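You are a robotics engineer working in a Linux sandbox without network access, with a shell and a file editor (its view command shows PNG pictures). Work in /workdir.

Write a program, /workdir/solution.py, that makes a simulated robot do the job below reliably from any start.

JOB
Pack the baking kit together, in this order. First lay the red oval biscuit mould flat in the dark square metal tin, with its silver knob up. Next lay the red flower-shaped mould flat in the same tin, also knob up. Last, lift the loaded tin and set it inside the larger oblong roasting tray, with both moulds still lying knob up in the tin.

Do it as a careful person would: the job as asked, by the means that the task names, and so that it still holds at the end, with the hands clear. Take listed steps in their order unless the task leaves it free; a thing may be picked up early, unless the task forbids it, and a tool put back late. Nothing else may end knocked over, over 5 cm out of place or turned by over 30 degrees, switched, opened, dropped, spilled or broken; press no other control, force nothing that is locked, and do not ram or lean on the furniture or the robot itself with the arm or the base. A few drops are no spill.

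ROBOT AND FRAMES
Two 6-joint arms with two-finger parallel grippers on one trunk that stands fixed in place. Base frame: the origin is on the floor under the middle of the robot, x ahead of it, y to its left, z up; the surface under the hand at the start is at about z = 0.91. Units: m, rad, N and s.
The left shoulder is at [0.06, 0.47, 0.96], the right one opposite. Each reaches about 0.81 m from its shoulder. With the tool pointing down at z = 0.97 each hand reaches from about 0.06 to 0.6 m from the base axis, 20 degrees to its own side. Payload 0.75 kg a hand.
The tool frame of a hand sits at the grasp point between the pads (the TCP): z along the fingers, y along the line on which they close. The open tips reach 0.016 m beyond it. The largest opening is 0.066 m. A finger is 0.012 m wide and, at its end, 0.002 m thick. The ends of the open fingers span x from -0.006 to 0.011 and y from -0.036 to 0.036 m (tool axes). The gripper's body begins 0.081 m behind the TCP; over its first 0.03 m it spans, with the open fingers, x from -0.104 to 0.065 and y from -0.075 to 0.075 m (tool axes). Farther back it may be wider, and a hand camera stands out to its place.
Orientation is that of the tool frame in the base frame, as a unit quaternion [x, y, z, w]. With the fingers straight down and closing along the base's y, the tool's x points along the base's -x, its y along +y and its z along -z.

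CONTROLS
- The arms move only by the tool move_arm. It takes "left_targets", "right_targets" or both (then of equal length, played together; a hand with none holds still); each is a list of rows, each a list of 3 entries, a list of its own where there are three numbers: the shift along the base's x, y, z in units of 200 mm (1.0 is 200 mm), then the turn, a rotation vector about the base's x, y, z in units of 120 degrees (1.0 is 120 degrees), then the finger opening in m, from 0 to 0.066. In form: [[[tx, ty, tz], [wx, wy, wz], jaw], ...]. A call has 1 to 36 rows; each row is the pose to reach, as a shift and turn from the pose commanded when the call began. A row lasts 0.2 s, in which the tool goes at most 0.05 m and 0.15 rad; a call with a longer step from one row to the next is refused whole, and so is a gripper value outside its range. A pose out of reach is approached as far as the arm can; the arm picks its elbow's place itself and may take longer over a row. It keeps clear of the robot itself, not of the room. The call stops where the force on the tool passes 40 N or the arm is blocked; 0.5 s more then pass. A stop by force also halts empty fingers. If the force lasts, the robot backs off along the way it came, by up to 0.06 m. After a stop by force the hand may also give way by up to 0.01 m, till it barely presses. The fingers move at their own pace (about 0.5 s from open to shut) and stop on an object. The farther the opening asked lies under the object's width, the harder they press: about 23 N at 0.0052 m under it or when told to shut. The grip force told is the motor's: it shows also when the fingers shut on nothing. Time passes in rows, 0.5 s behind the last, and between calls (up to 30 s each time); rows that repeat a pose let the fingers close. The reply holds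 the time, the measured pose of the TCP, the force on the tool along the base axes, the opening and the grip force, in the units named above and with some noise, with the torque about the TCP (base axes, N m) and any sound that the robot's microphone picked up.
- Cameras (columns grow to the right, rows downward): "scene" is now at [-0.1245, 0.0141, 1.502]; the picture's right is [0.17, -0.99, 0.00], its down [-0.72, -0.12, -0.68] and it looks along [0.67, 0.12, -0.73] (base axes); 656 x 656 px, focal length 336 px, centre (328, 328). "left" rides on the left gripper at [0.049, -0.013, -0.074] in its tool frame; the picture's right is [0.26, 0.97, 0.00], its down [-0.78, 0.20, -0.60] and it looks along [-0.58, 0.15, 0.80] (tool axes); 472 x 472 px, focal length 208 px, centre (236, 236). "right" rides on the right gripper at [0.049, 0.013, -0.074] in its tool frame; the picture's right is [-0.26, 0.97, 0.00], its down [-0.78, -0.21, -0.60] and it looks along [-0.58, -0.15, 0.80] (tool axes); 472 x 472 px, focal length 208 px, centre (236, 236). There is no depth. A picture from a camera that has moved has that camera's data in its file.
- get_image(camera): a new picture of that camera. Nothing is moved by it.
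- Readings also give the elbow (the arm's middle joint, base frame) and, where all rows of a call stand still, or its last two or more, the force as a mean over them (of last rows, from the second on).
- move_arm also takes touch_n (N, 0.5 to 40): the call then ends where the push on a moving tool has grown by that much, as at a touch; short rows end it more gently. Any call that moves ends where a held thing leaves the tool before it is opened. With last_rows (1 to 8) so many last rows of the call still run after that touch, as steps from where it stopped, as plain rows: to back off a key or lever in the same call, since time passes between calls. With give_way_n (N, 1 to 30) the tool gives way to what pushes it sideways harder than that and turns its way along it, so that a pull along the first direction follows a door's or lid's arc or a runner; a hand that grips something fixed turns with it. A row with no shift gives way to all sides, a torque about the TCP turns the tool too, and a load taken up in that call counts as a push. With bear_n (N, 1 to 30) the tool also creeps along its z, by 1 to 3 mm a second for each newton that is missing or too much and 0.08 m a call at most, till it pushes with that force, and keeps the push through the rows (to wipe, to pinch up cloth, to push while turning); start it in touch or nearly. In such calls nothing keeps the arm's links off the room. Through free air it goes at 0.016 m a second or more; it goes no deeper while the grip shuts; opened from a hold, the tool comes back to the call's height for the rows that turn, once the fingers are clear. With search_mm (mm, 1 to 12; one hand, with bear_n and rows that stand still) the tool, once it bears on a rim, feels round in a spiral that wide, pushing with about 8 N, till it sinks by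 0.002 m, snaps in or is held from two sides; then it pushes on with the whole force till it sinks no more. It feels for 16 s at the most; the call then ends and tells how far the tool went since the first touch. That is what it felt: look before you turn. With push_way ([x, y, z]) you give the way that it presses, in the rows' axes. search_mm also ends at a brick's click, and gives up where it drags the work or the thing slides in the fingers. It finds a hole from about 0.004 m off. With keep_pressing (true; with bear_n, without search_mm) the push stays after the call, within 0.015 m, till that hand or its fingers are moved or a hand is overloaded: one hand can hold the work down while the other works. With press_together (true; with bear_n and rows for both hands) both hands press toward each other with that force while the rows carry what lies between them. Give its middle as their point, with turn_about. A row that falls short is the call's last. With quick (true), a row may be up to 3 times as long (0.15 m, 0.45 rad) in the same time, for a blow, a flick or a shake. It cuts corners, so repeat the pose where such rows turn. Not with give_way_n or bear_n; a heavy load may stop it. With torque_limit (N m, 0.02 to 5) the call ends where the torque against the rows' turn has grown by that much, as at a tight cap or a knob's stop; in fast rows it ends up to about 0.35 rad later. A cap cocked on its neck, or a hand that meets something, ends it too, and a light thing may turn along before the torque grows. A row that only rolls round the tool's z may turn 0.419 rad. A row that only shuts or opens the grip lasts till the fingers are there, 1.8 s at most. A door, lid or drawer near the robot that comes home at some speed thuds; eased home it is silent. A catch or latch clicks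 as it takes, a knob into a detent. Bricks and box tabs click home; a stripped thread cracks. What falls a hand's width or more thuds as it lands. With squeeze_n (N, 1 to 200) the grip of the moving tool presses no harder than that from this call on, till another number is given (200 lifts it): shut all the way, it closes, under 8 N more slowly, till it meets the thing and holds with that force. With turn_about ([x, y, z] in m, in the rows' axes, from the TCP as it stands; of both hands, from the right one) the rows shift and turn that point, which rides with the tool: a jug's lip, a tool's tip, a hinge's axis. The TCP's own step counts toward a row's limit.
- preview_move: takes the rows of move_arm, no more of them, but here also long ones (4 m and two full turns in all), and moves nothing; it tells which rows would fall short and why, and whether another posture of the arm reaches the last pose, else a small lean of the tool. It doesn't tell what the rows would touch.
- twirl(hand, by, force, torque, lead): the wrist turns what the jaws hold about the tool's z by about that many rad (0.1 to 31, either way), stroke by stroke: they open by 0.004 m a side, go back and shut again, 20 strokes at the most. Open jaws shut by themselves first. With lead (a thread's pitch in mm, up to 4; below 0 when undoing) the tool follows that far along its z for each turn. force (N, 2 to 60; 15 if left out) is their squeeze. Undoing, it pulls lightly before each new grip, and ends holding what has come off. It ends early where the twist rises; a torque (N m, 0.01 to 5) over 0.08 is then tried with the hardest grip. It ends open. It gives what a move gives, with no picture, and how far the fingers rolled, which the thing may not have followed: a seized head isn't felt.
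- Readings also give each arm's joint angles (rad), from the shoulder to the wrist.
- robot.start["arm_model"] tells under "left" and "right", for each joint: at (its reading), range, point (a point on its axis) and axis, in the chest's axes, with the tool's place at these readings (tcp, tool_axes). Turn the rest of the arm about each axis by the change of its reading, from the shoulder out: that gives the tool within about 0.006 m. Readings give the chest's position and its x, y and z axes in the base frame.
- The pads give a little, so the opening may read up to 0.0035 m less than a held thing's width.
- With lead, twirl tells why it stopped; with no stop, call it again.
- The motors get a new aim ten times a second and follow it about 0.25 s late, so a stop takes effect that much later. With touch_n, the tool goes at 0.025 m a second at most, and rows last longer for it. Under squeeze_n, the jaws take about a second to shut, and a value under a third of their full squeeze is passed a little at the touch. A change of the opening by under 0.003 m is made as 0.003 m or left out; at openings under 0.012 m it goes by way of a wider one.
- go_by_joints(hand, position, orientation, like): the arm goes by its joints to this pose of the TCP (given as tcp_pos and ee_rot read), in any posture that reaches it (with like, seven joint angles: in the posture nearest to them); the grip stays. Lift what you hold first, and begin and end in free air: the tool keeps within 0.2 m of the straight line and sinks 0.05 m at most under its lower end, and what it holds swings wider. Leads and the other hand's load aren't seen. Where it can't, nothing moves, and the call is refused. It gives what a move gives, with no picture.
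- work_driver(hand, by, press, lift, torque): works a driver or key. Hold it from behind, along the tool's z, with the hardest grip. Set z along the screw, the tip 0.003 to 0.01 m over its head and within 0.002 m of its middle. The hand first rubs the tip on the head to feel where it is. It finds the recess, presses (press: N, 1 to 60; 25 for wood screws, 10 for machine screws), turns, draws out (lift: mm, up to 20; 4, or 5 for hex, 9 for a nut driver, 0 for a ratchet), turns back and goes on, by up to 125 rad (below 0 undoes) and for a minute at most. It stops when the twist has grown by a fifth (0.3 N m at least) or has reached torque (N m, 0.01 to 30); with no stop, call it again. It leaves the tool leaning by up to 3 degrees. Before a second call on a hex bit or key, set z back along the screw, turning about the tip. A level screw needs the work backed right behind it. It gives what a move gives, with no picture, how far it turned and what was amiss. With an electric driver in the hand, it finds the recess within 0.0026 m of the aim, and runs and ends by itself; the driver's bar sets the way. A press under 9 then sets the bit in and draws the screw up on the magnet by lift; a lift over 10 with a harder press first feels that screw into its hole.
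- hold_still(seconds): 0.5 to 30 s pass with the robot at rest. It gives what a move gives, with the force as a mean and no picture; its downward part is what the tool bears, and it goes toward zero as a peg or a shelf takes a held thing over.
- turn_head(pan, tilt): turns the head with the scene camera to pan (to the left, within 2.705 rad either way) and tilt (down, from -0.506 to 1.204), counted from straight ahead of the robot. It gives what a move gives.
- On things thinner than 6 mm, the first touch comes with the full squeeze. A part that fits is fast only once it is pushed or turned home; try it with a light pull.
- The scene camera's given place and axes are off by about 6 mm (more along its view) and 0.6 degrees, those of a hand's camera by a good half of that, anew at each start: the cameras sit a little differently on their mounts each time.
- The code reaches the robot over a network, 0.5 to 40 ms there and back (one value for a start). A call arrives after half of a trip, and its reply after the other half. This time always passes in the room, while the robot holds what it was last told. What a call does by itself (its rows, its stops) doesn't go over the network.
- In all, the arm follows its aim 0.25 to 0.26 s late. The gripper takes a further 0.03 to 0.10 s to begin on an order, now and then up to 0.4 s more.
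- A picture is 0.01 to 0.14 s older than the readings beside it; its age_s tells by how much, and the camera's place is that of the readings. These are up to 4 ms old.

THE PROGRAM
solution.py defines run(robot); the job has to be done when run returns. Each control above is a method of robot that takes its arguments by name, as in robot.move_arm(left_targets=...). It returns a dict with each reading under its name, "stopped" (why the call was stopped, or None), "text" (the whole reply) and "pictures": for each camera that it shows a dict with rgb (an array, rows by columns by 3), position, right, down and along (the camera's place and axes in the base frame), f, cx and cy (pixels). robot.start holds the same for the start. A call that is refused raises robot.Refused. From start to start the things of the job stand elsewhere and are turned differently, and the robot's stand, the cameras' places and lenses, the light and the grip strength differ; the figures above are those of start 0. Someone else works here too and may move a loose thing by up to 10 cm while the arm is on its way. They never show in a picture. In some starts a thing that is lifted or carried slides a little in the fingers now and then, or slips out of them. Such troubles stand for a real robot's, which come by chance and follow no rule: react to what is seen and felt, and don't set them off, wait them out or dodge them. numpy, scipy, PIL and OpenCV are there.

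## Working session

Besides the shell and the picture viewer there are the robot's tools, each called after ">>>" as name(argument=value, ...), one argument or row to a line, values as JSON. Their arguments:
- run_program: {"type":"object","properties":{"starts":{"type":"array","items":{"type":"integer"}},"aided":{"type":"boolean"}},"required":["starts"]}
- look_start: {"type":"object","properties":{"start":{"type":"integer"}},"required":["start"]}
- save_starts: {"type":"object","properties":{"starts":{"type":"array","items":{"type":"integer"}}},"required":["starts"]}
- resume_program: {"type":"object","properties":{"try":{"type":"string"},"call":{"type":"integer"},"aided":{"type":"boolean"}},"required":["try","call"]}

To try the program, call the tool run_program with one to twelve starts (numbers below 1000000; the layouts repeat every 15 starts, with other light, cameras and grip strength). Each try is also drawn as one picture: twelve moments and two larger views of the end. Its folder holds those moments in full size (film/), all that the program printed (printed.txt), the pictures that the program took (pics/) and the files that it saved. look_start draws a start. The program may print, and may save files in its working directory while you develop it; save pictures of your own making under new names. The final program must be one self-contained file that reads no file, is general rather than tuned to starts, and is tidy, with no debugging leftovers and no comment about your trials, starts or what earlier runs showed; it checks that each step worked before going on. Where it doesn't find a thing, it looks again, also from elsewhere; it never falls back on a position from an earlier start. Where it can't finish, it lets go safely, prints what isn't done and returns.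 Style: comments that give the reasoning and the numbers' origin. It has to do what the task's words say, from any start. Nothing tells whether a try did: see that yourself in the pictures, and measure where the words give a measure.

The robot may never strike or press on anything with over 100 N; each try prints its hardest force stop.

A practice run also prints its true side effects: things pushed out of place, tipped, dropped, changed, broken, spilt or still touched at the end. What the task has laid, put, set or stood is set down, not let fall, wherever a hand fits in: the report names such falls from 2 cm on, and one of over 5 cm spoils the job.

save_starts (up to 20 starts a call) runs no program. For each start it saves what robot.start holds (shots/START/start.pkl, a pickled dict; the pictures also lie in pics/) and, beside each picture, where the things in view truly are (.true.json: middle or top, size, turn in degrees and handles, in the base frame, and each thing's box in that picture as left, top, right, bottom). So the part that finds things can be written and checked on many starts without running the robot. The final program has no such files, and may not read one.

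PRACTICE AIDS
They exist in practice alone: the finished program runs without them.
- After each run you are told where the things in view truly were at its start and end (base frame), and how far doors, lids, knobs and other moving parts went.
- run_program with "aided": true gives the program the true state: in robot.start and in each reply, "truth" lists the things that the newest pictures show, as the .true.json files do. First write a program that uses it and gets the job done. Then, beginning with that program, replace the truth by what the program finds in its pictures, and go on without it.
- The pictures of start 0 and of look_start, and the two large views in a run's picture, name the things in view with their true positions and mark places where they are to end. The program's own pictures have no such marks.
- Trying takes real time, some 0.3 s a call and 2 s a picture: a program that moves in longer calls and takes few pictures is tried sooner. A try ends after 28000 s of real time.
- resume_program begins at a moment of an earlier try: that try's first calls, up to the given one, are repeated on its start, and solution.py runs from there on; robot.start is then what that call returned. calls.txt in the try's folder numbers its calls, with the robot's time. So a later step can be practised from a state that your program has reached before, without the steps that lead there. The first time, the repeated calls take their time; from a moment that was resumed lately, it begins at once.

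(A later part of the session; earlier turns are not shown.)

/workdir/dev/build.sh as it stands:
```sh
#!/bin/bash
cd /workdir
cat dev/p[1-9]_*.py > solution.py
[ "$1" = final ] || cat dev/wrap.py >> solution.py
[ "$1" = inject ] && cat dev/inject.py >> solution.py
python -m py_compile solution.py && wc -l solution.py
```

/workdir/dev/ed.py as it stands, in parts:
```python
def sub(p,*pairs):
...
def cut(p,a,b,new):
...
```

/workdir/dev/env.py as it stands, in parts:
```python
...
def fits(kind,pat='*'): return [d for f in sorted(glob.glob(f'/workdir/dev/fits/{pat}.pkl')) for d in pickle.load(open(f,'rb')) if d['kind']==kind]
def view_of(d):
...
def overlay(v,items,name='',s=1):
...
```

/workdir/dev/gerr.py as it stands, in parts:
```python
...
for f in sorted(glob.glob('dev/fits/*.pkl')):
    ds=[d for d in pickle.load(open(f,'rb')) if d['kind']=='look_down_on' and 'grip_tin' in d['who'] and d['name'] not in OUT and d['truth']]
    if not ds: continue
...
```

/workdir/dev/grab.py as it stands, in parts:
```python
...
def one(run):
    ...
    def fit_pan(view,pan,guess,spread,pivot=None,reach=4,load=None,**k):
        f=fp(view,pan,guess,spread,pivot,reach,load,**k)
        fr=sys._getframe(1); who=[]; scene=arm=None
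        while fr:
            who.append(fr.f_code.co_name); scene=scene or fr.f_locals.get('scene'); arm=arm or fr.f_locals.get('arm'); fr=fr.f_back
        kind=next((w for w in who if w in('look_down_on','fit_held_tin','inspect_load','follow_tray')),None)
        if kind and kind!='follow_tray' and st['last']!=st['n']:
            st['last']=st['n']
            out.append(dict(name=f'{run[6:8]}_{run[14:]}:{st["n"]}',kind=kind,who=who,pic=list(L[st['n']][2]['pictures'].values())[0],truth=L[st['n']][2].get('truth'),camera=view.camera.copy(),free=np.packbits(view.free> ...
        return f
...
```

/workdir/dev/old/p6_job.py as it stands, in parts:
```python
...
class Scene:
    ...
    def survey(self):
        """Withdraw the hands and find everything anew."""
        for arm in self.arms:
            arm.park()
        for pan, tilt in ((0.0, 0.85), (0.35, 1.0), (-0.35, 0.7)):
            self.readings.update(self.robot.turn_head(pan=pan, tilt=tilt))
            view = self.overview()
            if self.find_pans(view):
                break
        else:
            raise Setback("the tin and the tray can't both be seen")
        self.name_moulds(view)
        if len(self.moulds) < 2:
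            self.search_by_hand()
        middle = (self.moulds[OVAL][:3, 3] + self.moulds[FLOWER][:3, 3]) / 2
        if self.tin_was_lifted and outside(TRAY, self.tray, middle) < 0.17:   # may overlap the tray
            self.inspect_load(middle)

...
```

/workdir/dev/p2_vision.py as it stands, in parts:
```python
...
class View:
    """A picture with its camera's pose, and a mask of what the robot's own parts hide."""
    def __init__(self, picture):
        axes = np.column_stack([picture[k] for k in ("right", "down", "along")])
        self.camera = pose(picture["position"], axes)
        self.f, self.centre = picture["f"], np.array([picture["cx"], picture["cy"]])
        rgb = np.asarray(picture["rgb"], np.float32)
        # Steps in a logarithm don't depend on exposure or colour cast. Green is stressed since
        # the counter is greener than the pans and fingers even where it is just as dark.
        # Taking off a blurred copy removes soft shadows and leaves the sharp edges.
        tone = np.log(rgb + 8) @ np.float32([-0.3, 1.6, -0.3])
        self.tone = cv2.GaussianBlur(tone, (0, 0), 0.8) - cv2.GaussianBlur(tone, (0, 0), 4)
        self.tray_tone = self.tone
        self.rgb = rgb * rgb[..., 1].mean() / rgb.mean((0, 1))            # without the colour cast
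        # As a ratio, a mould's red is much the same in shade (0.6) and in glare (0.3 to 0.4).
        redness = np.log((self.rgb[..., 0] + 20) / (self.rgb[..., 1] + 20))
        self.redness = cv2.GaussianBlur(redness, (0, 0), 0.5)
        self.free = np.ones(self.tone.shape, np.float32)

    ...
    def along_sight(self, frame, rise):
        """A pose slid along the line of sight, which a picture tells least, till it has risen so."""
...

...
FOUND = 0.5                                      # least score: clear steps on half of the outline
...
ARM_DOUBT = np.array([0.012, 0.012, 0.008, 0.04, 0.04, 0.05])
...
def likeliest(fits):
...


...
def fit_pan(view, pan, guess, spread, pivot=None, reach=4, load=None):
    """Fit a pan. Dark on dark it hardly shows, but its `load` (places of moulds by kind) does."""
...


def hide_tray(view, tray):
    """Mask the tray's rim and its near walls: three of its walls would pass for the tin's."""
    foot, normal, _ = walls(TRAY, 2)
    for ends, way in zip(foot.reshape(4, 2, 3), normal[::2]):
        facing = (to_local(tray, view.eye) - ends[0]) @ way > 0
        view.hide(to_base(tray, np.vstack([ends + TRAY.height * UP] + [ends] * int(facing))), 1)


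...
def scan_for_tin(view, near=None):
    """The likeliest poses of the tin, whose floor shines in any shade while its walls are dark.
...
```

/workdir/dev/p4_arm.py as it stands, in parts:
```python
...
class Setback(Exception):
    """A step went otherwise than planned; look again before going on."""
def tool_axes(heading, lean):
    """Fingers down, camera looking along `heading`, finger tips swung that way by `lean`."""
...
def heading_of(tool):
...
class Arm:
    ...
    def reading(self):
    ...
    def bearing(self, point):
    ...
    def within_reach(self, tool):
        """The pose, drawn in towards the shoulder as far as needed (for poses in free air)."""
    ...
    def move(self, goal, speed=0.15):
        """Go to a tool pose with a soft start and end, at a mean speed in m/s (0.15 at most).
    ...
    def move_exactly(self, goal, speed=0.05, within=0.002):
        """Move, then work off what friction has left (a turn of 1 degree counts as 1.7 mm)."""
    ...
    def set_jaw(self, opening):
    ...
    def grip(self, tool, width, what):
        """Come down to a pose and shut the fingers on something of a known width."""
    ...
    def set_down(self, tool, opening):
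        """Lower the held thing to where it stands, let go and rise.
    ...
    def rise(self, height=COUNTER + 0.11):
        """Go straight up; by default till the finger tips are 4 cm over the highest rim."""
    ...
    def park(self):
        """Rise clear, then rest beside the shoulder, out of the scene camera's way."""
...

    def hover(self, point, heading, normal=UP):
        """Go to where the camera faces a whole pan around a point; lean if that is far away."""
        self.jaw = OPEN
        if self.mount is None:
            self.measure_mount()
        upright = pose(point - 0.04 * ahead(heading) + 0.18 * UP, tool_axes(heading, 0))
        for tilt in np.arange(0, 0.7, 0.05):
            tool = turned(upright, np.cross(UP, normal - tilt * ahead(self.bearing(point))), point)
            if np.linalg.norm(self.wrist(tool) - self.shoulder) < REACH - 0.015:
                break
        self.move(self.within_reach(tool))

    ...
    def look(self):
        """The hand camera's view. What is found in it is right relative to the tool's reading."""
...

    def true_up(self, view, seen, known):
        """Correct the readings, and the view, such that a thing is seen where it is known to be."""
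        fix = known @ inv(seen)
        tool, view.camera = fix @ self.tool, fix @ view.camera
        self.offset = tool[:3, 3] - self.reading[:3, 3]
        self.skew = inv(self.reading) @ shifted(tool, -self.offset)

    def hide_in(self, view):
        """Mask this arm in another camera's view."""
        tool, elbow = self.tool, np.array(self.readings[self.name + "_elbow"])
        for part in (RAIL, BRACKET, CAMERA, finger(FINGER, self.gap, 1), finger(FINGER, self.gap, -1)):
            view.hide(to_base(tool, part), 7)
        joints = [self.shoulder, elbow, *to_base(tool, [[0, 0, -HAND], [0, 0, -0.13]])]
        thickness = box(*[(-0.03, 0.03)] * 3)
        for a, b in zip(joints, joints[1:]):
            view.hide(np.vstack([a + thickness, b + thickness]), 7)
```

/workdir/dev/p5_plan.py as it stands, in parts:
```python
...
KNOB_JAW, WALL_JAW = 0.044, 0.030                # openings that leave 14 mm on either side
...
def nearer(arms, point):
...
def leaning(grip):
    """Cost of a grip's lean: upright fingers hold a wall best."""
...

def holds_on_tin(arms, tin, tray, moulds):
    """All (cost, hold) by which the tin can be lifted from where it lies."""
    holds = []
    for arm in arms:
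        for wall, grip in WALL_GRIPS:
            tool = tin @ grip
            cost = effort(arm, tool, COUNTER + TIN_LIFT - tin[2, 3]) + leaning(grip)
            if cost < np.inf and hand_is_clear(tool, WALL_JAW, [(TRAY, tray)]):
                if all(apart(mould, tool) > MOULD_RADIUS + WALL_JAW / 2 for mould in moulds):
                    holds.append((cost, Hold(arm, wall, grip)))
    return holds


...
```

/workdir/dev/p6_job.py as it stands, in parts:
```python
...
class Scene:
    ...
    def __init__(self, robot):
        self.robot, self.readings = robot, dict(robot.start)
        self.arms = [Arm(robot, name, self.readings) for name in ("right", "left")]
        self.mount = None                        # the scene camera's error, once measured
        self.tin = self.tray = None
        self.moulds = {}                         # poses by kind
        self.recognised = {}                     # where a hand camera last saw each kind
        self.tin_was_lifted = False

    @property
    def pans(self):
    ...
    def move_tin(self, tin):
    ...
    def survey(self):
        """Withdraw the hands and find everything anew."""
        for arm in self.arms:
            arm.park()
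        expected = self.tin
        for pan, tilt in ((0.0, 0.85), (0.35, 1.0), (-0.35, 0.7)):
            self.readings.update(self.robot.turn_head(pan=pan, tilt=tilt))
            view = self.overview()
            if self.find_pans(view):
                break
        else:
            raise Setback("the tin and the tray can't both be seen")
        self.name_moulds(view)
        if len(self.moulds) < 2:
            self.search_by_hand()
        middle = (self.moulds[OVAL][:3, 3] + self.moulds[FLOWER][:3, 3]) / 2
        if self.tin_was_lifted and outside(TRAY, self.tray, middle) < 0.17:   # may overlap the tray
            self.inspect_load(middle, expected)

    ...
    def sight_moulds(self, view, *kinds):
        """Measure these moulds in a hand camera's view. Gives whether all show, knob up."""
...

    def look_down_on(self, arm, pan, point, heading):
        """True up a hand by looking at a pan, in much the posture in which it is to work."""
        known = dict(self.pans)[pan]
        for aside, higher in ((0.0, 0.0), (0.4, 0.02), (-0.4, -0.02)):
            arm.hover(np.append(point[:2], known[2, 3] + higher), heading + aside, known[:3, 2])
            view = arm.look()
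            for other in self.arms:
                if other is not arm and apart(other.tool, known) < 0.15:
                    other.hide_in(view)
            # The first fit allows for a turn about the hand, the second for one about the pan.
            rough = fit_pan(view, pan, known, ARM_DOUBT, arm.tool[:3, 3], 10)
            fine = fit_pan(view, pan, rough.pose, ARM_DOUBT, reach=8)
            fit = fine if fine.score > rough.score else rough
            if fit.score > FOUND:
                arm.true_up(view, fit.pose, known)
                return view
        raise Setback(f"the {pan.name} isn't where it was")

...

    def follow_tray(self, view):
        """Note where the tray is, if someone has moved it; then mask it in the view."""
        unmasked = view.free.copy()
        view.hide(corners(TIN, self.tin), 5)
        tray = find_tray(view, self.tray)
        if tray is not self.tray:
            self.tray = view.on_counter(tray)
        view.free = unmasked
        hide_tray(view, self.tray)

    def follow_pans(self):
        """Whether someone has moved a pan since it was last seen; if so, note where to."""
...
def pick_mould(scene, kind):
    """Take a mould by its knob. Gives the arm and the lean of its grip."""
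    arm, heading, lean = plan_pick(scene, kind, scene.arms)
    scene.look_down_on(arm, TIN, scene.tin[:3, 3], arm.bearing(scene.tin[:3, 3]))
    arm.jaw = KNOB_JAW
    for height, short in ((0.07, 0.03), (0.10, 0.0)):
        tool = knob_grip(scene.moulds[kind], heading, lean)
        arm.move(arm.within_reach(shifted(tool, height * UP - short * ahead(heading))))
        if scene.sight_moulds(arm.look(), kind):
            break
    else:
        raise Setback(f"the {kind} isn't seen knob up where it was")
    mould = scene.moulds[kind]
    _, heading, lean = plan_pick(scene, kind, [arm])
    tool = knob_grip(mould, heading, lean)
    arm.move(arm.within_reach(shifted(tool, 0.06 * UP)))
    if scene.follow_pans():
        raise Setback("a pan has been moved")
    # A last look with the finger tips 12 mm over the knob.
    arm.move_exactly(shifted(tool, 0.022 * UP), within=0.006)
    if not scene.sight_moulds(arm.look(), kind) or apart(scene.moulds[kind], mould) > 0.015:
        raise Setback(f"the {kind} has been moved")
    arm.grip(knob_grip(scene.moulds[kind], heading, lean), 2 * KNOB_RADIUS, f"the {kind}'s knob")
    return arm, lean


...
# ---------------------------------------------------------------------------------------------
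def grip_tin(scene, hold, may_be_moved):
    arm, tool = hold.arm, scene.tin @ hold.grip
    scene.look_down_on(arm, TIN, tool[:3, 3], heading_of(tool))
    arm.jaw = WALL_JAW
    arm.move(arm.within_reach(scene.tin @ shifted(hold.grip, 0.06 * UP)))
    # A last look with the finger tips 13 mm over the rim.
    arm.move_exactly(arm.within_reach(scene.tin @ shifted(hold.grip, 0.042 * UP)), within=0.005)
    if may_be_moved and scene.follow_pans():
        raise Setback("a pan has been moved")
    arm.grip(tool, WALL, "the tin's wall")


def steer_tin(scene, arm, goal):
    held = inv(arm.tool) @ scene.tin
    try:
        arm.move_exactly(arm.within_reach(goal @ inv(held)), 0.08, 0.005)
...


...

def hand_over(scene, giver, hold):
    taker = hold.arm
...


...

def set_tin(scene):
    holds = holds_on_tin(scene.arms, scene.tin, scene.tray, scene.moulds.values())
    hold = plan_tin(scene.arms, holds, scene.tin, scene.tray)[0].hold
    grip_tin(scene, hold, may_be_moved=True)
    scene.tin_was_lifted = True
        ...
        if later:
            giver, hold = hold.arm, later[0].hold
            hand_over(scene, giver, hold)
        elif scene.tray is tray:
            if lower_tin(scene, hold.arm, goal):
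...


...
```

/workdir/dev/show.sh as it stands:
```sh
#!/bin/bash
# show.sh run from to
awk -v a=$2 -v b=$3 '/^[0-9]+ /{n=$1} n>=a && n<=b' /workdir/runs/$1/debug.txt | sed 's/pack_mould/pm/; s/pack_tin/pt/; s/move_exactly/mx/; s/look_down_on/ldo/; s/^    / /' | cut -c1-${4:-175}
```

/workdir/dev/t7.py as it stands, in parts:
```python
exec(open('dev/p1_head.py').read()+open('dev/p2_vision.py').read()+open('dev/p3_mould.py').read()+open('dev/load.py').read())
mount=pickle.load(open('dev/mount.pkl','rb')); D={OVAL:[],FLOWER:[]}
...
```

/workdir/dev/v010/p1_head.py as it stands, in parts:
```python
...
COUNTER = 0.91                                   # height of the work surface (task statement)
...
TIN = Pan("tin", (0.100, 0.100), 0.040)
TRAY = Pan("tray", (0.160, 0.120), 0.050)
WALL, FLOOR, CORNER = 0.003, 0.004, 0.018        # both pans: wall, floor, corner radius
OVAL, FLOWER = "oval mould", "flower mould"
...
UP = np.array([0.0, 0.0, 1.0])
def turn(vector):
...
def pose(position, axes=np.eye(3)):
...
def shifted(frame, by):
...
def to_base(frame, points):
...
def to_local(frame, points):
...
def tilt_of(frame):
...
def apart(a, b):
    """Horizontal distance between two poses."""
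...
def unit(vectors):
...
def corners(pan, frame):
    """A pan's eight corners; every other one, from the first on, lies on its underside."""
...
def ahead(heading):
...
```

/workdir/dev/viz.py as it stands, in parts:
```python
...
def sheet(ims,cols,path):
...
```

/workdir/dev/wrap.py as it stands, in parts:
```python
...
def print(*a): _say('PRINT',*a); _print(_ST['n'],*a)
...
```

View /workdir/start0/pics/000_scene.png

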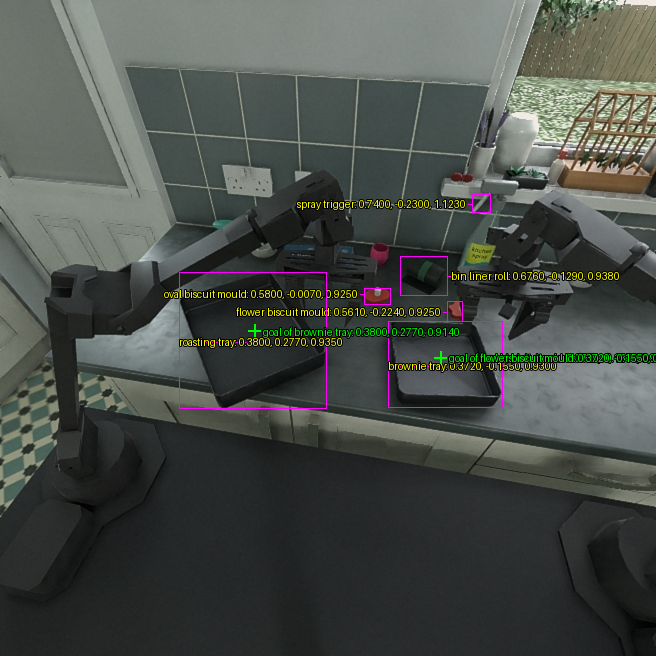

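```bash
cd /workdir; export OMP_NUM_THREADS=1; cat > /tmp/s.py <<'E'
exec(open('/workdir/dev/env.py').read())
D=[d for d in fits('fit_held_tin') if 'lower_tin' in d['who']]
for d in D:
    v=View({**d['pic'],'rgb':np.ones((9,9,3))}); v.camera=d['camera']; g=d['pivot']
    F=v.along_sight(d['pose'],(g-to_base(d['pose'],to_local(d['guess'],g)))[2])
    t=[t for t in d['truth'] or [] if t['name']=='brownie tray' and 'centre' in t]
    z=1e3*(corners(TIN,F)[::2,2]-COUNTER)
    print('%s %.2f tilt %.0f z %d..%d true %s'%(d['name'],d['score'],np.degrees(tilt_of(F)),z.min(),z.max(),round(1e3*(t[0]['centre'][2]-.93)) if t else '?'),end=' | ')
E
python /tmp/s.py
```

```text
10_3:82 -0.50 tilt 2 z 16..26 true 23 | 10_4:87 0.52 tilt 2 z 17..24 true 30 | 10_6:145 -0.06 tilt 2 z 10..20 true 14 | 10_7:86 0.60 tilt 1 z 20..24 true 16 | 10_7:97 0.39 tilt 3 z 16..30 true 18 | 10_7:104 0.47 tilt 3 z 10..22 true 12 | 11_10:74 0.65 tilt 2 z 16..26 true 23 | 11_11:99 0.70 tilt 3 z 11..23 true 12 | 11_12:112 0.57 tilt 4 z 2..20 true 21 | 11_14:106 0.73 tilt 4 z 10..30 true 18 | 11_5:139 0.95 tilt 3 z 14..26 true 16 | 11_8:89 -0.24 tilt 1 z 19..25 true 12 | 11_9:113 0.40 tilt 1 z 9..16 true 14 | 12_10:106 0.95 tilt 1 z 18..23 true 21 | 12_11:156 0.78 tilt 2 z 15..26 true 16 | 12_14:131 0.66 tilt 7 z 11..44 true 18 | 12_14:142 0.67 tilt 2 z 18..26 true 14 | 12_3:110 0.32 tilt 3 z 17..30 true 27 | 12_4:107 0.76 tilt 2 z 11..19 true 24 | 14_15:130 0.58 tilt 6 z -6..25 true 17 | 14_15:140 0.62 tilt 2 z 11..22 true 17 | 14_18:207 0.29 tilt 1 z 16..20 true 21 | 14_19:137 -0.17 tilt 3 z 8..22 true 9 | 14_23:122 -0.40 tilt 1 z 14..20 true 30 | 14_24:118 0.85 tilt 2 z 13..20 true 18 | 14_27:121 0.50 tilt 3 z 12..25 true 24 | 15_105:98 0.70 tilt 8 z -14..17 true ? | 15_105:107 0.72 tilt 9 z -11..21 true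 ? | 15_105:116 0.57 tilt 10 z -18..20 true ? | 15_105:126 0.68 tilt 9 z -15..21 true ? | 15_105:134 0.65 tilt 9 z -9..22 true ? | 15_106:84 0.94 tilt 1 z 19..23 true ? | 15_107:115 0.79 tilt 0 z 18..20 true ? | 
```

```bash
cd /workdir; dev/show.sh 010_start7 80 106 170; for r in runs/01[0-5]*; do grep -h 'lower_tin' $r/debug.txt 2>/dev/null | grep -v 'rise\|set_jaw' | grep -o 'gap [0-9.]*' | cut -c5- | uniq | tr '\n' ' '; echo -n '| '; done
```

```text
80 PIC scene set_tin/carry_tin/fit_held_tin/overview
 fit tin 0.59 [ nan 0.86 0.08  nan  nan] at [435 55 977] yaw 19 tilt 1.0 moved [-3 -3 -2] [-0.6 0.3 0.2] err [4 -7 5] yaw 0.7
81 t114 r set_tin/lower_tin/move_tin/mx 4 by [3 3 -50] [1.0 -0.4 -0.3] at [342 23 964] gap 2.6 F [17 24  0] 
82 t115 r set_tin/lower_tin/move_tin/mx 2 by [3 0 -6] [-0.3 0.3 0.1] at [344 22 964] gap 2.6 F [-2  0 -8] 
83 t116 r set_tin/lower_tin/move_tin/mx 2 by [0 1 -6] [-0.7 0.6 0.0] at [344 22 964] gap 2.6 F [-3 -3 -6] 
84 t116 r set_tin/lower_tin/move_tin/mx 2 by [0 1 -6] [-0.7 0.5 -0.3] at [344 22 965] gap 2.6 F [-11 -17  -6] 
85 t117 r set_tin/lower_tin/move_tin/mx 2 by [0 1 -7] [-0.6 0.3 -0.0] at [345 22 960] gap 2.6 F [ -9 -14  -4] 
86 PIC scene set_tin/lower_tin/fit_held_tin/overview
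 fit tray 0.86 [1.   0.98 0.83  nan] at [433 57 914] yaw 19 tilt 0.3 moved [9 5 4] [-0.2 0.2 0.6] err [-8 -6 4] yaw -0.4
 fit tin 0.60 [0.28 0.81 0.34  nan  nan] at [440 54 933] yaw 18 tilt 0.7 moved [2 -3 1] [-0.1 -0.5 -0.1] err [4 -7 7] yaw 0.9
87 t120 r set_tin/lift_tin/carry_tin/move_tin/mx 4 by [0 0 50] [0.0 0.0 -0.0] at [345 23 1007] gap 2.6 F [-16 -22 -12] 
88 PIC scene set_tin/lift_tin/carry_tin/fit_held_tin/overview
 fit tin 0.56 [  nan  0.84 -0.07   nan   nan] at [436 56 974] yaw 18 tilt 2.5 moved [-2 -2 -4] [-1.8 1.5 0.1] err [1 -8 2] yaw 0.4
89 t123 r set_tin/carry_tin/move_tin/mx 2 by [1 0 4] [1.8 -1.7 0.2] at [348 26 998] gap 2.6 F [15 20  3] 
90 t124 r set_tin/carry_tin/move_tin/mx 2 by [-1 -2 13] [1.0 -1.0 0.3] at [348 25 1000] gap 2.6 F [12 18 -3] 
91 t125 r set_tin/carry_tin/move_tin/mx 2 by [-2 -2 11] [1.0 -0.6 -0.1] at [347 23 1013] gap 2.6 F [14 20  1] 
92 PIC scene set_tin/carry_tin/fit_held_tin/overview
 fit tin 0.63 [ 0.65  0.88 -0.01   nan  0.97] at [434 56 983] yaw 19 tilt 0.5 moved [-3 -1 -1] [-0.2 -0.4 -0.0] err [-3 -9 1] yaw 0.7
93 t128 r set_tin/lower_tin/move_tin/mx 4 by [4 1 -55] [0.2 0.5 -0.1] at [349 21 964] gap 2.6 F [15 21  0] 
94 t129 r set_tin/lower_tin/move_tin/mx 2 by [2 3 -6] [-0.5 0.4 0.1] at [350 23 968] gap 2.6 F [-11 -15 -10] 
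95 t130 r set_tin/lower_tin/move_tin/mx 2 by [1 2 -10] [-0.9 0.7 0.0] at [350 24 966] gap 2.6 F [-15 -21  -7] 
96 t130 r set_tin/lower_tin/move_tin/mx 2 by [1 0 -7] [-0.6 0.5 -0.0] at [351 25 959] gap 2.6 F [-16 -21  -7] 
97 PIC scene set_tin/lower_tin/fit_held_tin/overview
 fit tray 0.93 [1.   0.98 0.91  nan] at [433 57 914] yaw 19 tilt 0.3 moved [9 5 4] [-0.2 0.2 0.9] err [-8 -6 4] yaw -0.1
 fit tin 0.39 [-0.41  0.74  0.06   nan   nan] at [443 57 935] yaw 18 tilt 2.9 moved [5 -1 5] [2.6 -1.6 -0.6] err [0 -9 7] yaw 0.3
98 t133 r set_tin/lift_tin/carry_tin/move_tin/mx 4 by [0 0 52] [0.0 0.0 -0.0] at [352 26 1006] gap 2.6 F [-14 -21 -12] 
99 PIC scene set_tin/lift_tin/carry_tin/fit_held_tin/overview
 fit tin 0.62 [  nan  0.91 -0.02   nan  0.98] at [436 57 978] yaw 19 tilt 1.7 moved [-2 -1 1] [-0.6 -1.8 0.2] err [-6 -10 3] yaw 0.8
100 t136 r set_tin/carry_tin/move_tin/mx 2 by [2 0 5] [0.9 1.5 0.1] at [354 26 1015] gap 2.6 F [-19 -24 -14] 
101 PIC scene set_tin/carry_tin/fit_held_tin/overview
 fit tin 0.69 [0.2  0.87 0.32  nan 0.97] at [437 57 986] yaw 19 tilt 0.5 moved [0 -1 0] [-0.0 -0.3 -0.2] err [-7 -10 5] yaw 0.5
102 t138 r set_tin/lower_tin/move_tin/mx 4 by [0 0 -57] [-0.1 0.5 0.4] at [355 27 963] gap 2.6 F [3 3 4] 
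103 t139 r set_tin/lower_tin/move_tin/mx 2 by [0 -1 -5] [-0.4 0.3 -0.0] at [354 26 956] gap 2.6 F [ -9 -12  -2] 
104 PIC scene set_tin/lower_tin/fit_held_tin/overview
 fit tin 0.47 [ 0.26  0.79 -0.19   nan  0.8 ] at [433 69 926] yaw 20 tilt 2.9 moved [-4 12 -1] [2.2 1.7 1.2] err [-13 3 4] yaw 2.1
105 t142 r set_tin/lower_tin/set_down/mx 2 by [0 1 -4] [-0.1 -0.0 -0.0] at [355 25 956] gap 2.6 F [0 0 5] 
106 t143 r set_tin/lower_tin/set_down/mx 2 by [0 1 -4] [-0.1 -0.0 -0.1] at [355 27 953] gap 2.6 F [1 2 6] 
2.7 | 3.5 | 2.6 3.4 | 2.6 3.1 | 3.9 | 3.6 3.4 | 3.7 | 3.2 | 3.7 4.2 | 3.0 2.7 | 3.9 4.2 | 3.9 3.6 3.9 | 3.6 3.4 | 2.5 2.9 3.2 | 2.7 | 3.5 3.9 | | | | | | | 2.6 2.7 | 3.8 | 4.0 3.5 3.7 | | 2.7 | 3.8 3.5 | | 4.1 | 3.5 | 2.6 3.0 | 3.4 | | 
```

```bash
cd /workdir; python - <<'E'
import sys; sys.path.insert(0,'dev')
from ed import *
sub('dev/p2_vision.py',
('''        self.tray_tone = self.tone
''','''        # By colour alone, the tray differs from the counter but not from a tin that stands in it.
        greenness = np.log(rgb + 8) @ np.float32([-1.5, 3, -1.5])
        self.tray_tone = self.tone + cv2.GaussianBlur(greenness, (0, 0), 1.3)
'''))
sub('dev/p4_arm.py',
('def hover(self, point, heading, normal=UP):','def hover(self, point, heading, height=0.18, normal=UP):'),
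('pose(point - 0.04 * ahead(heading) + 0.18 * UP, tool_axes(heading, 0))','pose(point + height * (UP - 0.25 * ahead(heading)), tool_axes(heading, 0))'))
P='dev/p6_job.py'
sub(P,
('''        expected = self.tin
''',''),
('self.inspect_load(middle, expected)','self.inspect_load(middle)'),
('''        self.tin_was_lifted = False
''','''        self.tin_was_lifted = False
        self.missed = []                         # tool poses at which the tin's wall was missed
'''),
("scene.look_down_on(arm, TIN, scene.tin[:3, 3], arm.bearing(scene.tin[:3, 3]))","scene.look_down_on(arm, TIN, arm.bearing(scene.tin[:3, 3]))"))
cut(P,'    def look_down_on','    def follow_tray','''    def look_down_on(self, arm, pan, heading, off_centre=0):
        """True up a hand by looking at a pan, turned the way in which it is to work.

        From over a pan's middle its outline tells the camera's place to some 2 mm.
        """
        known = dict(self.pans)[pan]
        for aside, higher in ((0.0, 0.08), (0.4, 0.10), (-0.4, 0.06)):
            arm.hover(known[:3, 3] + off_centre, heading + aside, pan.half[0] + higher, known[:3, 2])
            view = self.hand_view(arm)
            fit = refit_pan(view, pan, fit_pan(view, pan, known, ARM_DOUBT, arm.tool[:3, 3], 10))
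            if fit.score > FOUND:
                arm.true_up(fit.pose, known)
                return
        raise Setback(f"the {pan.name} isn't where it was")

    def hand_view(self, arm):
        view = arm.look()
        for other in self.arms:
            if other is not arm and other.holding:
                other.hide_in(view)
        return view

    def look_at_wall(self, arm):
        """True up a hand once more from close above the tin, where a tilt matters little."""
        fit = fit_pan(self.hand_view(arm), TIN, self.tin, [0.005, 0.005, 0.002, 0.015, 0.015, 0.015],
                      arm.tool[:3, 3], 10)
        if fit.score > FOUND:
            arm.true_up(fit.pose, self.tin)

    def inspect_load(self, middle):
        """Over the tray the tin is dark on dark and may lie askew, so a hand camera looks at it.

        The moulds lie on its floor and give its height and tilt; its own edges give the rest.
        """
        arm = nearer(self.arms, (middle + self.tray[:3, 3]) / 2)
        heading = arm.bearing(middle)
        self.look_down_on(arm, TRAY, heading)
        for aside in (0.0, 0.6, -0.6):
            arm.hover(middle + 0.04 * ahead(heading + aside), heading + aside)    # clear of the fingers
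            view = arm.look()
            if not self.sight_moulds(view, OVAL, FLOWER):
                continue
            both = self.moulds[OVAL] + self.moulds[FLOWER]
            plane = pose(both[:3, 3] / 2 - FLOOR * UP, turn(np.cross(UP, unit(both[:3, 2]))))
            hide_tray(view, self.tray)
            fit = refit_pan(view, TIN, likeliest(fit_pan(view, TIN, guess, 0.7 * ARM_DOUBT, reach=8)
                                                 for guess in scan_for_tin(view, plane)))
            if fit.score > FOUND:
                self.tin = fit.pose
                arm.park()
                return
        raise Setback("the tin isn't seen with both moulds knob up in it")

''')
cut(P,'def grip_tin','def steer_tin','''def grip_tin(scene, hold, in_mid_air):
    arm, tool = hold.arm, scene.tin @ hold.grip
    # Over the very middle of a held tin this hand would touch the other one.
    scene.look_down_on(arm, TIN, heading_of(tool), in_mid_air * (tool - scene.tin)[:3, 3] / 2)
    arm.move(arm.within_reach(scene.tin @ shifted(hold.grip, 0.065 * UP)))
    scene.look_at_wall(arm)
    # A last look with the finger tips 15 mm over the rim.
    arm.jaw = WALL_JAW
    arm.move_exactly(arm.within_reach(scene.tin @ shifted(hold.grip, 0.042 * UP)), within=0.005)
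    if not in_mid_air and scene.follow_pans():
        raise Setback("a pan has been moved")
    try:
        arm.grip(tool, WALL, "the tin's wall")
    except Setback:
        scene.missed.append(tool)
        raise


''')
cut(P,'def hand_over','def set_tin','''def hand_over(scene, giver, leg):
    taker = leg.hold.arm
    grip_tin(scene, leg.hold, in_mid_air=True)
    held = inv(taker.tool) @ scene.tin
    taker.support = leg.goal @ inv(held)                    # the tin's old place is out of its reach
    taker.move(shifted(taker.tool, 0.015 * UP), 0.05)       # the load makes an arm sink that far
    giver.set_jaw(WALL_JAW)
    giver.rise(giver.tool[2, 3] + 0.06)
    giver.park()
    scene.move_tin(taker.tool @ held)


def lower_tin(scene, arm, seat):
    """Lower the tin into the tray and let go. Gives False, and keeps hold, if it catches.

    An edge on the tray's rim blocks the hand, or levers its fingers 1 to 2 mm apart.
    """
    gap = arm.gap
    try:
        steer_tin(scene, arm, shifted(seat, 0.012 * UP))
    except Setback:
        if arm.holding:
            return False
        raise
    if arm.gap > gap + 0.001:
        return False
    arm.set_down(seat @ inv(scene.tin) @ arm.tool, 0.02)
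    return True


''')
sub(P,
('''    holds = holds_on_tin(scene.arms, scene.tin, scene.tray, scene.moulds.values())
''','''    holds = holds_on_tin(scene.arms, scene.tin, scene.tray, scene.moulds.values(), scene.missed)
'''),
('grip_tin(scene, hold, may_be_moved=True)','grip_tin(scene, hold, in_mid_air=False)'),
('''            giver, hold = hold.arm, later[0].hold
            hand_over(scene, giver, hold)
''','''            hand_over(scene, hold.arm, later[0])
            hold = later[0].hold
'''))
sub('dev/p5_plan.py',
('''def holds_on_tin(arms, tin, tray, moulds):
    """All (cost, hold) by which the tin can be lifted from where it lies."""
''','''def holds_on_tin(arms, tin, tray, moulds, missed):
    """All (cost, hold) by which the tin can be lifted. A wall that was missed before costs more."""
'''),
('''tin[2, 3]) + leaning(grip)
''','''tin[2, 3]) + leaning(grip)
            cost += sum(apart(tool, other) < 0.05 for other in missed)
'''))
cut('dev/p4_arm.py','    def true_up','    def hide_in','''    def true_up(self, seen, known):
        """Correct the readings such that a thing is seen where it is known to be."""
        tool = known @ inv(seen) @ self.tool
        self.offset = tool[:3, 3] - self.reading[:3, 3]
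        self.skew = inv(self.reading) @ shifted(tool, -self.offset)

''')
sub('dev/p2_vision.py',
('''def hide_tray(view, tray):''','''def refit_pan(view, pan, fit):
    """Search again around a fit: from close by, the gleam at a wall's foot may pass for its rim."""
    return max(fit, fit_pan(view, pan, fit.pose, ARM_DOUBT, reach=8), key=lambda each: each.score)


def hide_tray(view, tray):'''))
sub('dev/grab.py',("'inspect_load','follow_tray'","'inspect_load','follow_tray','look_at_wall'"))
E
dev/build.sh
```

```text
1533 solution.py
```

>>> run_program(
  starts=[105,118,22,26,33,44],
  aided=true,
)

```text
start 105: the program ran to its end; ended at 188 s after 129 calls; force stops 0; side effects: none; picture: runs/016_start105/film.png
truly, at the start (base frame, m): oval biscuit mould middle [0.58, -0.007, 0.925], turned 123.0 degrees; brownie tray top [0.372, -0.155, 0.914], turned -82.0 degrees; flower biscuit mould middle [0.561, -0.224, 0.925], turned 77.0 degrees; brownie tray middle [0.372, -0.155, 0.93], turned -82.0 degrees; roasting tray top [0.38, 0.277, 0.914], turned 39.0 degrees; roasting tray middle [0.38, 0.277, 0.935], turned 39.0 degrees; bin liner roll middle [0.676, -0.129, 0.938], turned -122.0 degrees; spray trigger middle [0.74, -0.23, 1.123], turned to -0.0 degrees (shut 0.0, open 22.0); kitchen spray bottle middle [0.74, -0.263, 1.044], turned -90.0 degrees
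truly, at the end (base frame, m): oval biscuit mould middle [0.374, 0.32, 0.933], turned 145.0 degrees; brownie tray top [0.368, 0.264, 0.918], turned -50.0 degrees; flower biscuit mould middle [0.364, 0.227, 0.933], turned 120.0 degrees; brownie tray middle [0.368, 0.264, 0.934], turned -50.0 degrees; roasting tray top [0.38, 0.277, 0.914], turned 39.0 degrees; roasting tray middle [0.38, 0.277, 0.935], turned 39.0 degrees; window top drawer middle [0.452, -0.539, 0.768], slid to 0.0 (shut 0.0, open 0.42)
truly, parts that move: spray trigger turns from 0 (shut) to 22 (open) degrees: -0 at the start, -0 to -0 on the way, -0 at the end; window top drawer slides from 0 (shut) to 420 (open) mm: 0 at the start, 0 to 0 on the way, 0 at the end; extractor wall switch turns from -9 (shut) to 9 (open) degrees: -9 at the start, -9 to -9 on the way, -9 at the end; soap plunger slides from 0 (shut) to 14 (open) mm: -0 at the start, -0 to -0 on the way, -0 at the end; left cupboard right door turns from 0 (shut) to 100 (open) degrees: 0 at the start, 0 to 0 on the way, 0 at the end; back door socket right switch turns from -9 (shut) to 9 (open) degrees: -9 at the start, -9 to -9 on the way, -9 at the end; back door socket left switch turns from -9 (shut) to 9 (open) degrees: -9 at the start, -9 to -9 on the way, -9 at the end
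42 Setback: the flower mould has been moved.
129 The kit is packed.

start 118: the program ran to its end; ended at 175 s after 126 calls; force stops 0; side effects: none; picture: runs/016_start118/film.png
truly, at the start (base frame, m): oval biscuit mould middle [0.572, 0.017, 0.925], turned -109.0 degrees; brownie tray top [0.43, -0.159, 0.914], turned -172.0 degrees; flower biscuit mould middle [0.592, -0.252, 0.925], turned -102.0 degrees; brownie tray middle [0.43, -0.159, 0.93], turned -172.0 degrees; roasting tray top [0.33, 0.169, 0.914], turned 91.0 degrees; roasting tray middle [0.33, 0.169, 0.935], turned 91.0 degrees; bin liner roll middle [0.676, -0.129, 0.938], turned -122.0 degrees; spray trigger middle [0.74, -0.23, 1.123], turned to -0.0 degrees (shut 0.0, open 22.0); kitchen spray bottle middle [0.74, -0.263, 1.044], turned -90.0 degrees
truly, at the end (base frame, m): oval biscuit mould middle [0.312, 0.198, 0.933], turned -150.0 degrees; brownie tray top [0.336, 0.153, 0.918], turned 179.0 degrees; flower biscuit mould middle [0.362, 0.128, 0.933], turned -96.0 degrees; brownie tray middle [0.336, 0.153, 0.934], turned 179.0 degrees; roasting tray top [0.33, 0.169, 0.914], turned 91.0 degrees; window top drawer middle [0.452, -0.539, 0.768], slid to 0.0 (shut 0.0, open 0.42)
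truly, parts that move: spray trigger turns from 0 (shut) to 22 (open) degrees: -0 at the start, -0 to -0 on the way, -0 at the end; window top drawer slides from 0 (shut) to 420 (open) mm: 0 at the start, 0 to 0 on the way, 0 at the end; extractor wall switch turns from -9 (shut) to 9 (open) degrees: -9 at the start, -9 to -9 on the way, -9 at the end; soap plunger slides from 0 (shut) to 14 (open) mm: -0 at the start, -0 to -0 on the way, -0 at the end; window second drawer slides from 0 (shut) to 420 (open) mm: 0 at the start, 0 to 0 on the way, 0 at the end; left cupboard left door turns from 0 (shut) to 100 (open) degrees: 0 at the start, 0 to 0 on the way, 0 at the end
126 The kit is packed.

start 22: the program ran to its end; ended at 133 s after 90 calls; force stops 0; side effects: none; picture: runs/016_start22/film.png
truly, at the start (base frame, m): oval biscuit mould middle [0.541, -0.158, 0.925], turned -63.0 degrees; brownie tray top [0.342, -0.264, 0.914], turned -176.0 degrees; flower biscuit mould middle [0.523, -0.327, 0.925], turned -26.0 degrees; brownie tray middle [0.342, -0.264, 0.93], turned -176.0 degrees; roasting tray top [0.441, 0.063, 0.914], turned 19.0 degrees
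truly, at the end (base frame, m): oval biscuit mould middle [0.469, 0.106, 0.933], turned -45.0 degrees; brownie tray top [0.443, 0.065, 0.918], turned -162.0 degrees; flower biscuit mould middle [0.423, 0.019, 0.933], turned 5.0 degrees; brownie tray middle [0.443, 0.065, 0.934], turned -162.0 degrees; roasting tray top [0.441, 0.063, 0.914], turned 19.0 degrees; window top drawer middle [0.452, -0.639, 0.768], slid to 0.0 (shut 0.0, open 0.42)
truly, parts that move: window top drawer slides from 0 (shut) to 420 (open) mm: 0 at the start, 0 to 0 on the way, 0 at the end; spray trigger turns from 0 (shut) to 22 (open) degrees: -0 at the start, -0 to -0 on the way, -0 at the end; extractor wall switch turns from -9 (shut) to 9 (open) degrees: -9 at the start, -9 to -9 on the way, -9 at the end; soap plunger slides from 0 (shut) to 14 (open) mm: -0 at the start, -0 to -0 on the way, -0 at the end; left cupboard right door turns from 0 (shut) to 100 (open) degrees: 0 at the start, 0 to 0 on the way, 0 at the end
90 The kit is packed.

start 26: the program ran to its end; ended at 188 s after 130 calls; force stops 0; side effects: none; picture: runs/016_start26/film.png
truly, at the start (base frame, m): oval biscuit mould middle [0.521, -0.095, 0.925], turned -159.0 degrees; brownie tray top [0.328, -0.188, 0.914], turned -158.0 degrees; flower biscuit mould middle [0.513, -0.407, 0.925], turned 28.0 degrees; brownie tray middle [0.328, -0.188, 0.93], turned -158.0 degrees; roasting tray top [0.394, 0.162, 0.914], turned 109.0 degrees; roasting tray middle [0.394, 0.162, 0.935], turned 109.0 degrees
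truly, at the end (base frame, m): oval biscuit mould middle [0.438, 0.194, 0.933], turned -153.0 degrees; brownie tray top [0.409, 0.148, 0.918], turned -161.0 degrees; flower biscuit mould middle [0.393, 0.109, 0.933], turned 66.0 degrees; brownie tray middle [0.409, 0.148, 0.934], turned -161.0 degrees; roasting tray top [0.394, 0.162, 0.914], turned 109.0 degrees; window top drawer middle [0.452, -0.639, 0.768], slid to 0.0 (shut 0.0, open 0.42)
truly, parts that move: window top drawer slides from 0 (shut) to 420 (open) mm: 0 at the start, 0 to 0 on the way, 0 at the end; spray trigger turns from 0 (shut) to 22 (open) degrees: -0 at the start, -0 to -0 on the way, -0 at the end; extractor wall switch turns from -9 (shut) to 9 (open) degrees: -9 at the start, -9 to -9 on the way, -9 at the end; left cupboard right door turns from 0 (shut) to 100 (open) degrees: 0 at the start, 0 to 0 on the way, 0 at the end; soap plunger slides from 0 (shut) to 14 (open) mm: -0 at the start, -0 to -0 on the way, -0 at the end; window second drawer slides from 0 (shut) to 420 (open) mm: 0 at the start, 0 to 0 on the way, 0 at the end; left cupboard left door turns from 0 (shut) to 100 (open) degrees: 0 at the start, 0 to 0 on the way, 0 at the end; back door socket right switch turns from -9 (shut) to 9 (open) degrees: -9 at the start, -9 to -9 on the way, -9 at the end
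42 Setback: the flower mould has been moved.
130 The kit is packed.

start 33: the program ran to its end; ended at 176 s after 118 calls; force stops 0; side effects: none; picture: runs/016_start33/film.png
truly, at the start (base frame, m): oval biscuit mould middle [0.552, -0.141, 0.925], turned -3.0 degrees; brownie tray top [0.373, -0.213, 0.914], turned 178.0 degrees; flower biscuit mould middle [0.535, -0.26, 0.925], turned -156.0 degrees; brownie tray middle [0.373, -0.213, 0.93], turned 178.0 degrees; roasting tray top [0.438, 0.081, 0.914], turned -171.0 degrees; roasting tray middle [0.438, 0.081, 0.935], turned -171.0 degrees; bin liner roll middle [0.676, -0.179, 0.938], turned -122.0 degrees
truly, at the end (base frame, m): oval biscuit mould middle [0.416, 0.112, 0.933], turned 102.0 degrees; brownie tray top [0.46, 0.084, 0.918], turned -83.0 degrees; flower biscuit mould middle [0.489, 0.056, 0.933], turned -42.0 degrees; brownie tray middle [0.46, 0.084, 0.934], turned -83.0 degrees; roasting tray top [0.438, 0.081, 0.914], turned -171.0 degrees; window top drawer middle [0.452, -0.589, 0.768], slid to 0.0 (shut 0.0, open 0.42)
truly, parts that move: window top drawer slides from 0 (shut) to 420 (open) mm: 0 at the start, 0 to 0 on the way, 0 at the end; spray trigger turns from 0 (shut) to 22 (open) degrees: -0 at the start, -0 to -0 on the way, -0 at the end; extractor wall switch turns from -9 (shut) to 9 (open) degrees: -9 at the start, -9 to -9 on the way, -9 at the end; soap plunger slides from 0 (shut) to 14 (open) mm: -0 at the start, -0 to -0 on the way, -0 at the end; window second drawer slides from 0 (shut) to 420 (open) mm: 0 at the start, 0 to 0 on the way, 0 at the end
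118 The kit is packed.

start 44: the program ran to its end; ended at 182 s after 125 calls; force stops 0; side effects: none; picture: runs/016_start44/film.png
truly, at the start (base frame, m): oval biscuit mould middle [0.55, -0.13, 0.925], turned -90.0 degrees; brownie tray top [0.341, -0.184, 0.914], turned 63.0 degrees; flower biscuit mould middle [0.545, -0.278, 0.925], turned 108.0 degrees; brownie tray middle [0.341, -0.184, 0.93], turned 63.0 degrees; roasting tray top [0.452, 0.154, 0.914], turned -81.0 degrees; roasting tray middle [0.452, 0.154, 0.935], turned -81.0 degrees
truly, at the end (base frame, m): oval biscuit mould middle [0.484, 0.184, 0.933], turned -53.0 degrees; brownie tray top [0.454, 0.137, 0.918], turned 99.0 degrees; flower biscuit mould middle [0.426, 0.105, 0.933], turned 163.0 degrees; brownie tray middle [0.454, 0.137, 0.934], turned 99.0 degrees; roasting tray top [0.452, 0.154, 0.914], turned -81.0 degrees; window top drawer middle [0.452, -0.589, 0.768], slid to 0.0 (shut 0.0, open 0.42)
truly, parts that move: window top drawer slides from 0 (shut) to 420 (open) mm: 0 at the start, 0 to 0 on the way, 0 at the end; spray trigger turns from 0 (shut) to 22 (open) degrees: -0 at the start, -0 to -0 on the way, -0 at the end; extractor wall switch turns from -9 (shut) to 9 (open) degrees: -9 at the start, -9 to -9 on the way, -9 at the end; soap plunger slides from 0 (shut) to 14 (open) mm: -0 at the start, -0 to -0 on the way, -0 at the end; back door socket right switch turns from -9 (shut) to 9 (open) degrees: -9 at the start, -9 to -9 on the way, -9 at the end; back door socket left switch turns from -9 (shut) to 9 (open) degrees: -9 at the start, -9 to -9 on the way, -9 at the end
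12 Setback: a pan has been moved.
125 The kit is packed.
```

```bash
cd /workdir; export OMP_NUM_THREADS=1; python dev/grab.py '016*'; sed -i "s/d\['kind'\]=='look_down_on' and/d['kind'] in ('look_down_on','look_at_wall') and/" dev/gerr.py; python dev/gerr.py | tr ' ' '\n' | grep '^16_\|True' | tr '\n' ' '; echo; for r in runs/016*; do echo $r; grep -A2 'PIC.*grip_tin/look' $r/debug.txt | grep 'fit tin' | cut -c12-150; done; cat > dev/wall.py <<'E'
exec(open('/workdir/dev/env.py').read())
D=fits('look_at_wall',sys.argv[1])
sheet([overlay(view_of(d),[(TIN,d['guess'],(0,255,255)),(TIN,d['pose'],(255,255,0))],d['name']+' %.2f'%d['score'],.9) for d in D],4,'/tmp/a.png')
E
python dev/wall.py '016*'
```

```text
[14, 15, 8, 13, 14, 13]
16_105:79=2 16_118:69=-1 16_22:62=-2 16_26:77=2 16_33:63=0 16_44:75=0 True 16_105:98=0 16_118:85=2 16_26:96=1 16_33:83=3 16_44:94=-1 
runs/016_start105
 0.98 [0.98 0.95 1.   0.99] at [372 -149 909] yaw 7 tilt 0.8 moved [4 5 -1] [0.8 0.1 -1.1] err [0 6 -1] yaw -0.7
 0.98 [0.98 0.95 1.   0.99] at [372 -149 909] yaw 7 tilt 0.8 moved [0 0 0] [0.0 0.0 -0.0] err [0 6 -1] yaw -0.8
 0.84 [0.49 0.81 0.92  nan] at [367 -154 911] yaw 8 tilt 0.5 moved [-1 0 1] [0.1 -0.5 -0.1] err [-5 1 1] yaw 0.2
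 0.94 [0.97 0.94 0.8  0.95] at [326 65 980] yaw 32 tilt 3.8 moved [26 5 -5] [1.6 -4.2 1.5] err [24 4 -7] yaw 2.0
 0.97 [0.99 0.95 0.94 0.97] at [326 65 981] yaw 32 tilt 5.7 moved [0 0 1] [1.5 -1.4 0.3] err [24 4 -6] yaw 2.3
 0.96 [0.98  nan  nan 0.99] at [296 63 985] yaw 30 tilt 0.8 moved [-3 3 -1] [0.3 0.0 -1.0] err [-6 1 -2] yaw -0.4
runs/016_start118
 0.99 [0.97 1.   1.   0.99] at [420 -141 908] yaw 5 tilt 4.1 moved [-16 5 -2] [3.5 2.1 -3.5] err [-10 18 -2] yaw -2.8
 0.99 [0.98 1.   1.   0.99] at [420 -141 908] yaw 5 tilt 5.2 moved [0 0 0] [1.1 0.3 -0.1] err [-10 18 -2] yaw -2.8
 0.50 [0.22  nan  nan 0.59] at [444 -146 911] yaw 7 tilt 0.6 moved [9 0 1] [0.2 -0.6 -1.8] err [14 13 1] yaw -1.0
 0.97 [0.96 1.   0.95 0.99] at [368 5 983] yaw 0 tilt 5.1 moved [4 4 -10] [2.5 -0.9 0.5] err [9 14 -6] yaw 1.0
 0.97 [0.96 1.   0.95 0.99] at [368 5 983] yaw 0 tilt 5.3 moved [0 0 0] [0.2 -0.1 0.1] err [9 14 -6] yaw 1.1
 0.93 [0.77 0.99  nan  nan] at [364 1 993] yaw -1 tilt 2.9 moved [1 0 0] [0.0 -0.1 -0.4] err [4 10 4] yaw 0.2
runs/016_start22
 0.98 [0.99 0.95 1.   0.99] at [341 -276 907] yaw 5 tilt 2.7 moved [7 -9 -3] [-2.6 0.8 1.1] err [-1 -12 -3] yaw 1.0
 0.98 [0.99 0.95 1.   0.99] at [341 -276 907] yaw 5 tilt 3.1 moved [0 0 0] [-0.2 0.4 0.1] err [-1 -12 -3] yaw 1.1
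 0.64 [0.14 0.75 0.8   nan] at [334 -270 909] yaw 4 tilt 0.4 moved [0 -3 -1] [-0.3 0.2 0.1] err [-8 -6 -1] yaw -0.0
runs/016_start26
 0.93 [0.94 0.98 0.87 0.99] at [337 -187 910] yaw 22 tilt 2.1 moved [20 -11 0] [-0.8 -1.9 -0.3] err [9 1 0] yaw -0.1
 0.95 [0.94 0.98 0.92 0.99] at [336 -188 910] yaw 22 tilt 2.2 moved [0 0 0] [0.1 -0.2 0.0] err [8 0 0] yaw -0.1
 0.89 [0.61  nan  nan 0.99] at [314 -180 909] yaw 23 tilt 0.3 moved [-3 -3 -1] [-0.3 0.1 0.8] err [-14 8 -1] yaw 1.0
 0.68 [0.81 0.31 0.9  0.99] at [379 0 978] yaw 15 tilt 2.1 moved [23 3 -5] [0.3 -0.4 0.6] err [7 11 0] yaw 0.4
 0.82 [0.87 0.71 0.84 0.95] at [388 -8 970] yaw 16 tilt 1.7 moved [9 -8 -8] [1.5 -0.7 0.4] err [16 3 -8] yaw 0.8
 0.94 [0.96 0.93  nan  nan] at [352 3 983] yaw 14 tilt 2.1 moved [-4 6 0] [0.1 0.1 -0.7] err [-20 14 5] yaw -0.9
runs/016_start33
 0.99 [0.98 1.   1.   0.99] at [365 -192 907] yaw -1 tilt 3.0 moved [-2 -4 -3] [2.9 0.7 1.2] err [-8 21 -3] yaw 1.4
 0.99 [0.98 1.   1.   0.98] at [365 -192 907] yaw -1 tilt 4.2 moved [0 0 1] [1.2 0.3 0.1] err [-8 21 -3] yaw 1.5
 0.81 [0.33  nan  nan 0.99] at [380 -190 912] yaw -4 tilt 0.9 moved [13 -2 2] [0.0 -0.9 -1.8] err [7 23 2] yaw -1.6
 0.76 [0.81 0.96 0.42 1.  ] at [309 -86 993] yaw 61 tilt 4.0 moved [5 -19 3] [-2.3 1.6 1.1] err [-2 -1 4] yaw 1.3
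 0.76 [0.82 0.96 0.41 1.  ] at [309 -86 994] yaw 61 tilt 4.1 moved [0 0 0] [0.3 0.5 -0.1] err [-2 -1 5] yaw 1.3
 0.80 [ nan 0.84 0.68  nan] at [303 -71 990] yaw 60 tilt 1.4 moved [-1 -3 0] [-0.1 0.2 -0.1] err [-9 14 1] yaw 0.1
runs/016_start44
 0.99 [0.99 0.99 0.99 0.99] at [383 -224 907] yaw -26 tilt 1.7 moved [-5 3 -3] [1.2 1.2 0.3] err [-4 3 -3] yaw -0.4
 0.99 [0.99 0.99 0.99 0.99] at [383 -224 907] yaw -26 tilt 1.8 moved [0 0 0] [0.2 0.0 0.0] err [-4 3 -3] yaw -0.4
 0.98 [0.99  nan  nan 0.97] at [391 -226 910] yaw -27 tilt 0.2 moved [3 1 0] [0.0 -0.2 -0.6] err [4 1 0] yaw -1.3
 0.95 [0.85 1.   0.95 0.99] at [358 -1 988] yaw -1 tilt 0.8 moved [-2 -2 1] [-0.6 1.4 -0.8] err [0 -3 0] yaw -0.7
 0.96 [0.88 1.   0.95 0.99] at [358 0 988] yaw -1 tilt 1.0 moved [0 0 0] [0.0 0.2 0.0] err [0 -2 0] yaw -0.7
 0.98 [0.96 0.99  nan  nan] at [357 1 986] yaw 0 tilt 0.8 moved [-3 0 -2] [0.5 0.3 -0.1] err [-1 -2 -2] yaw 0.1
```

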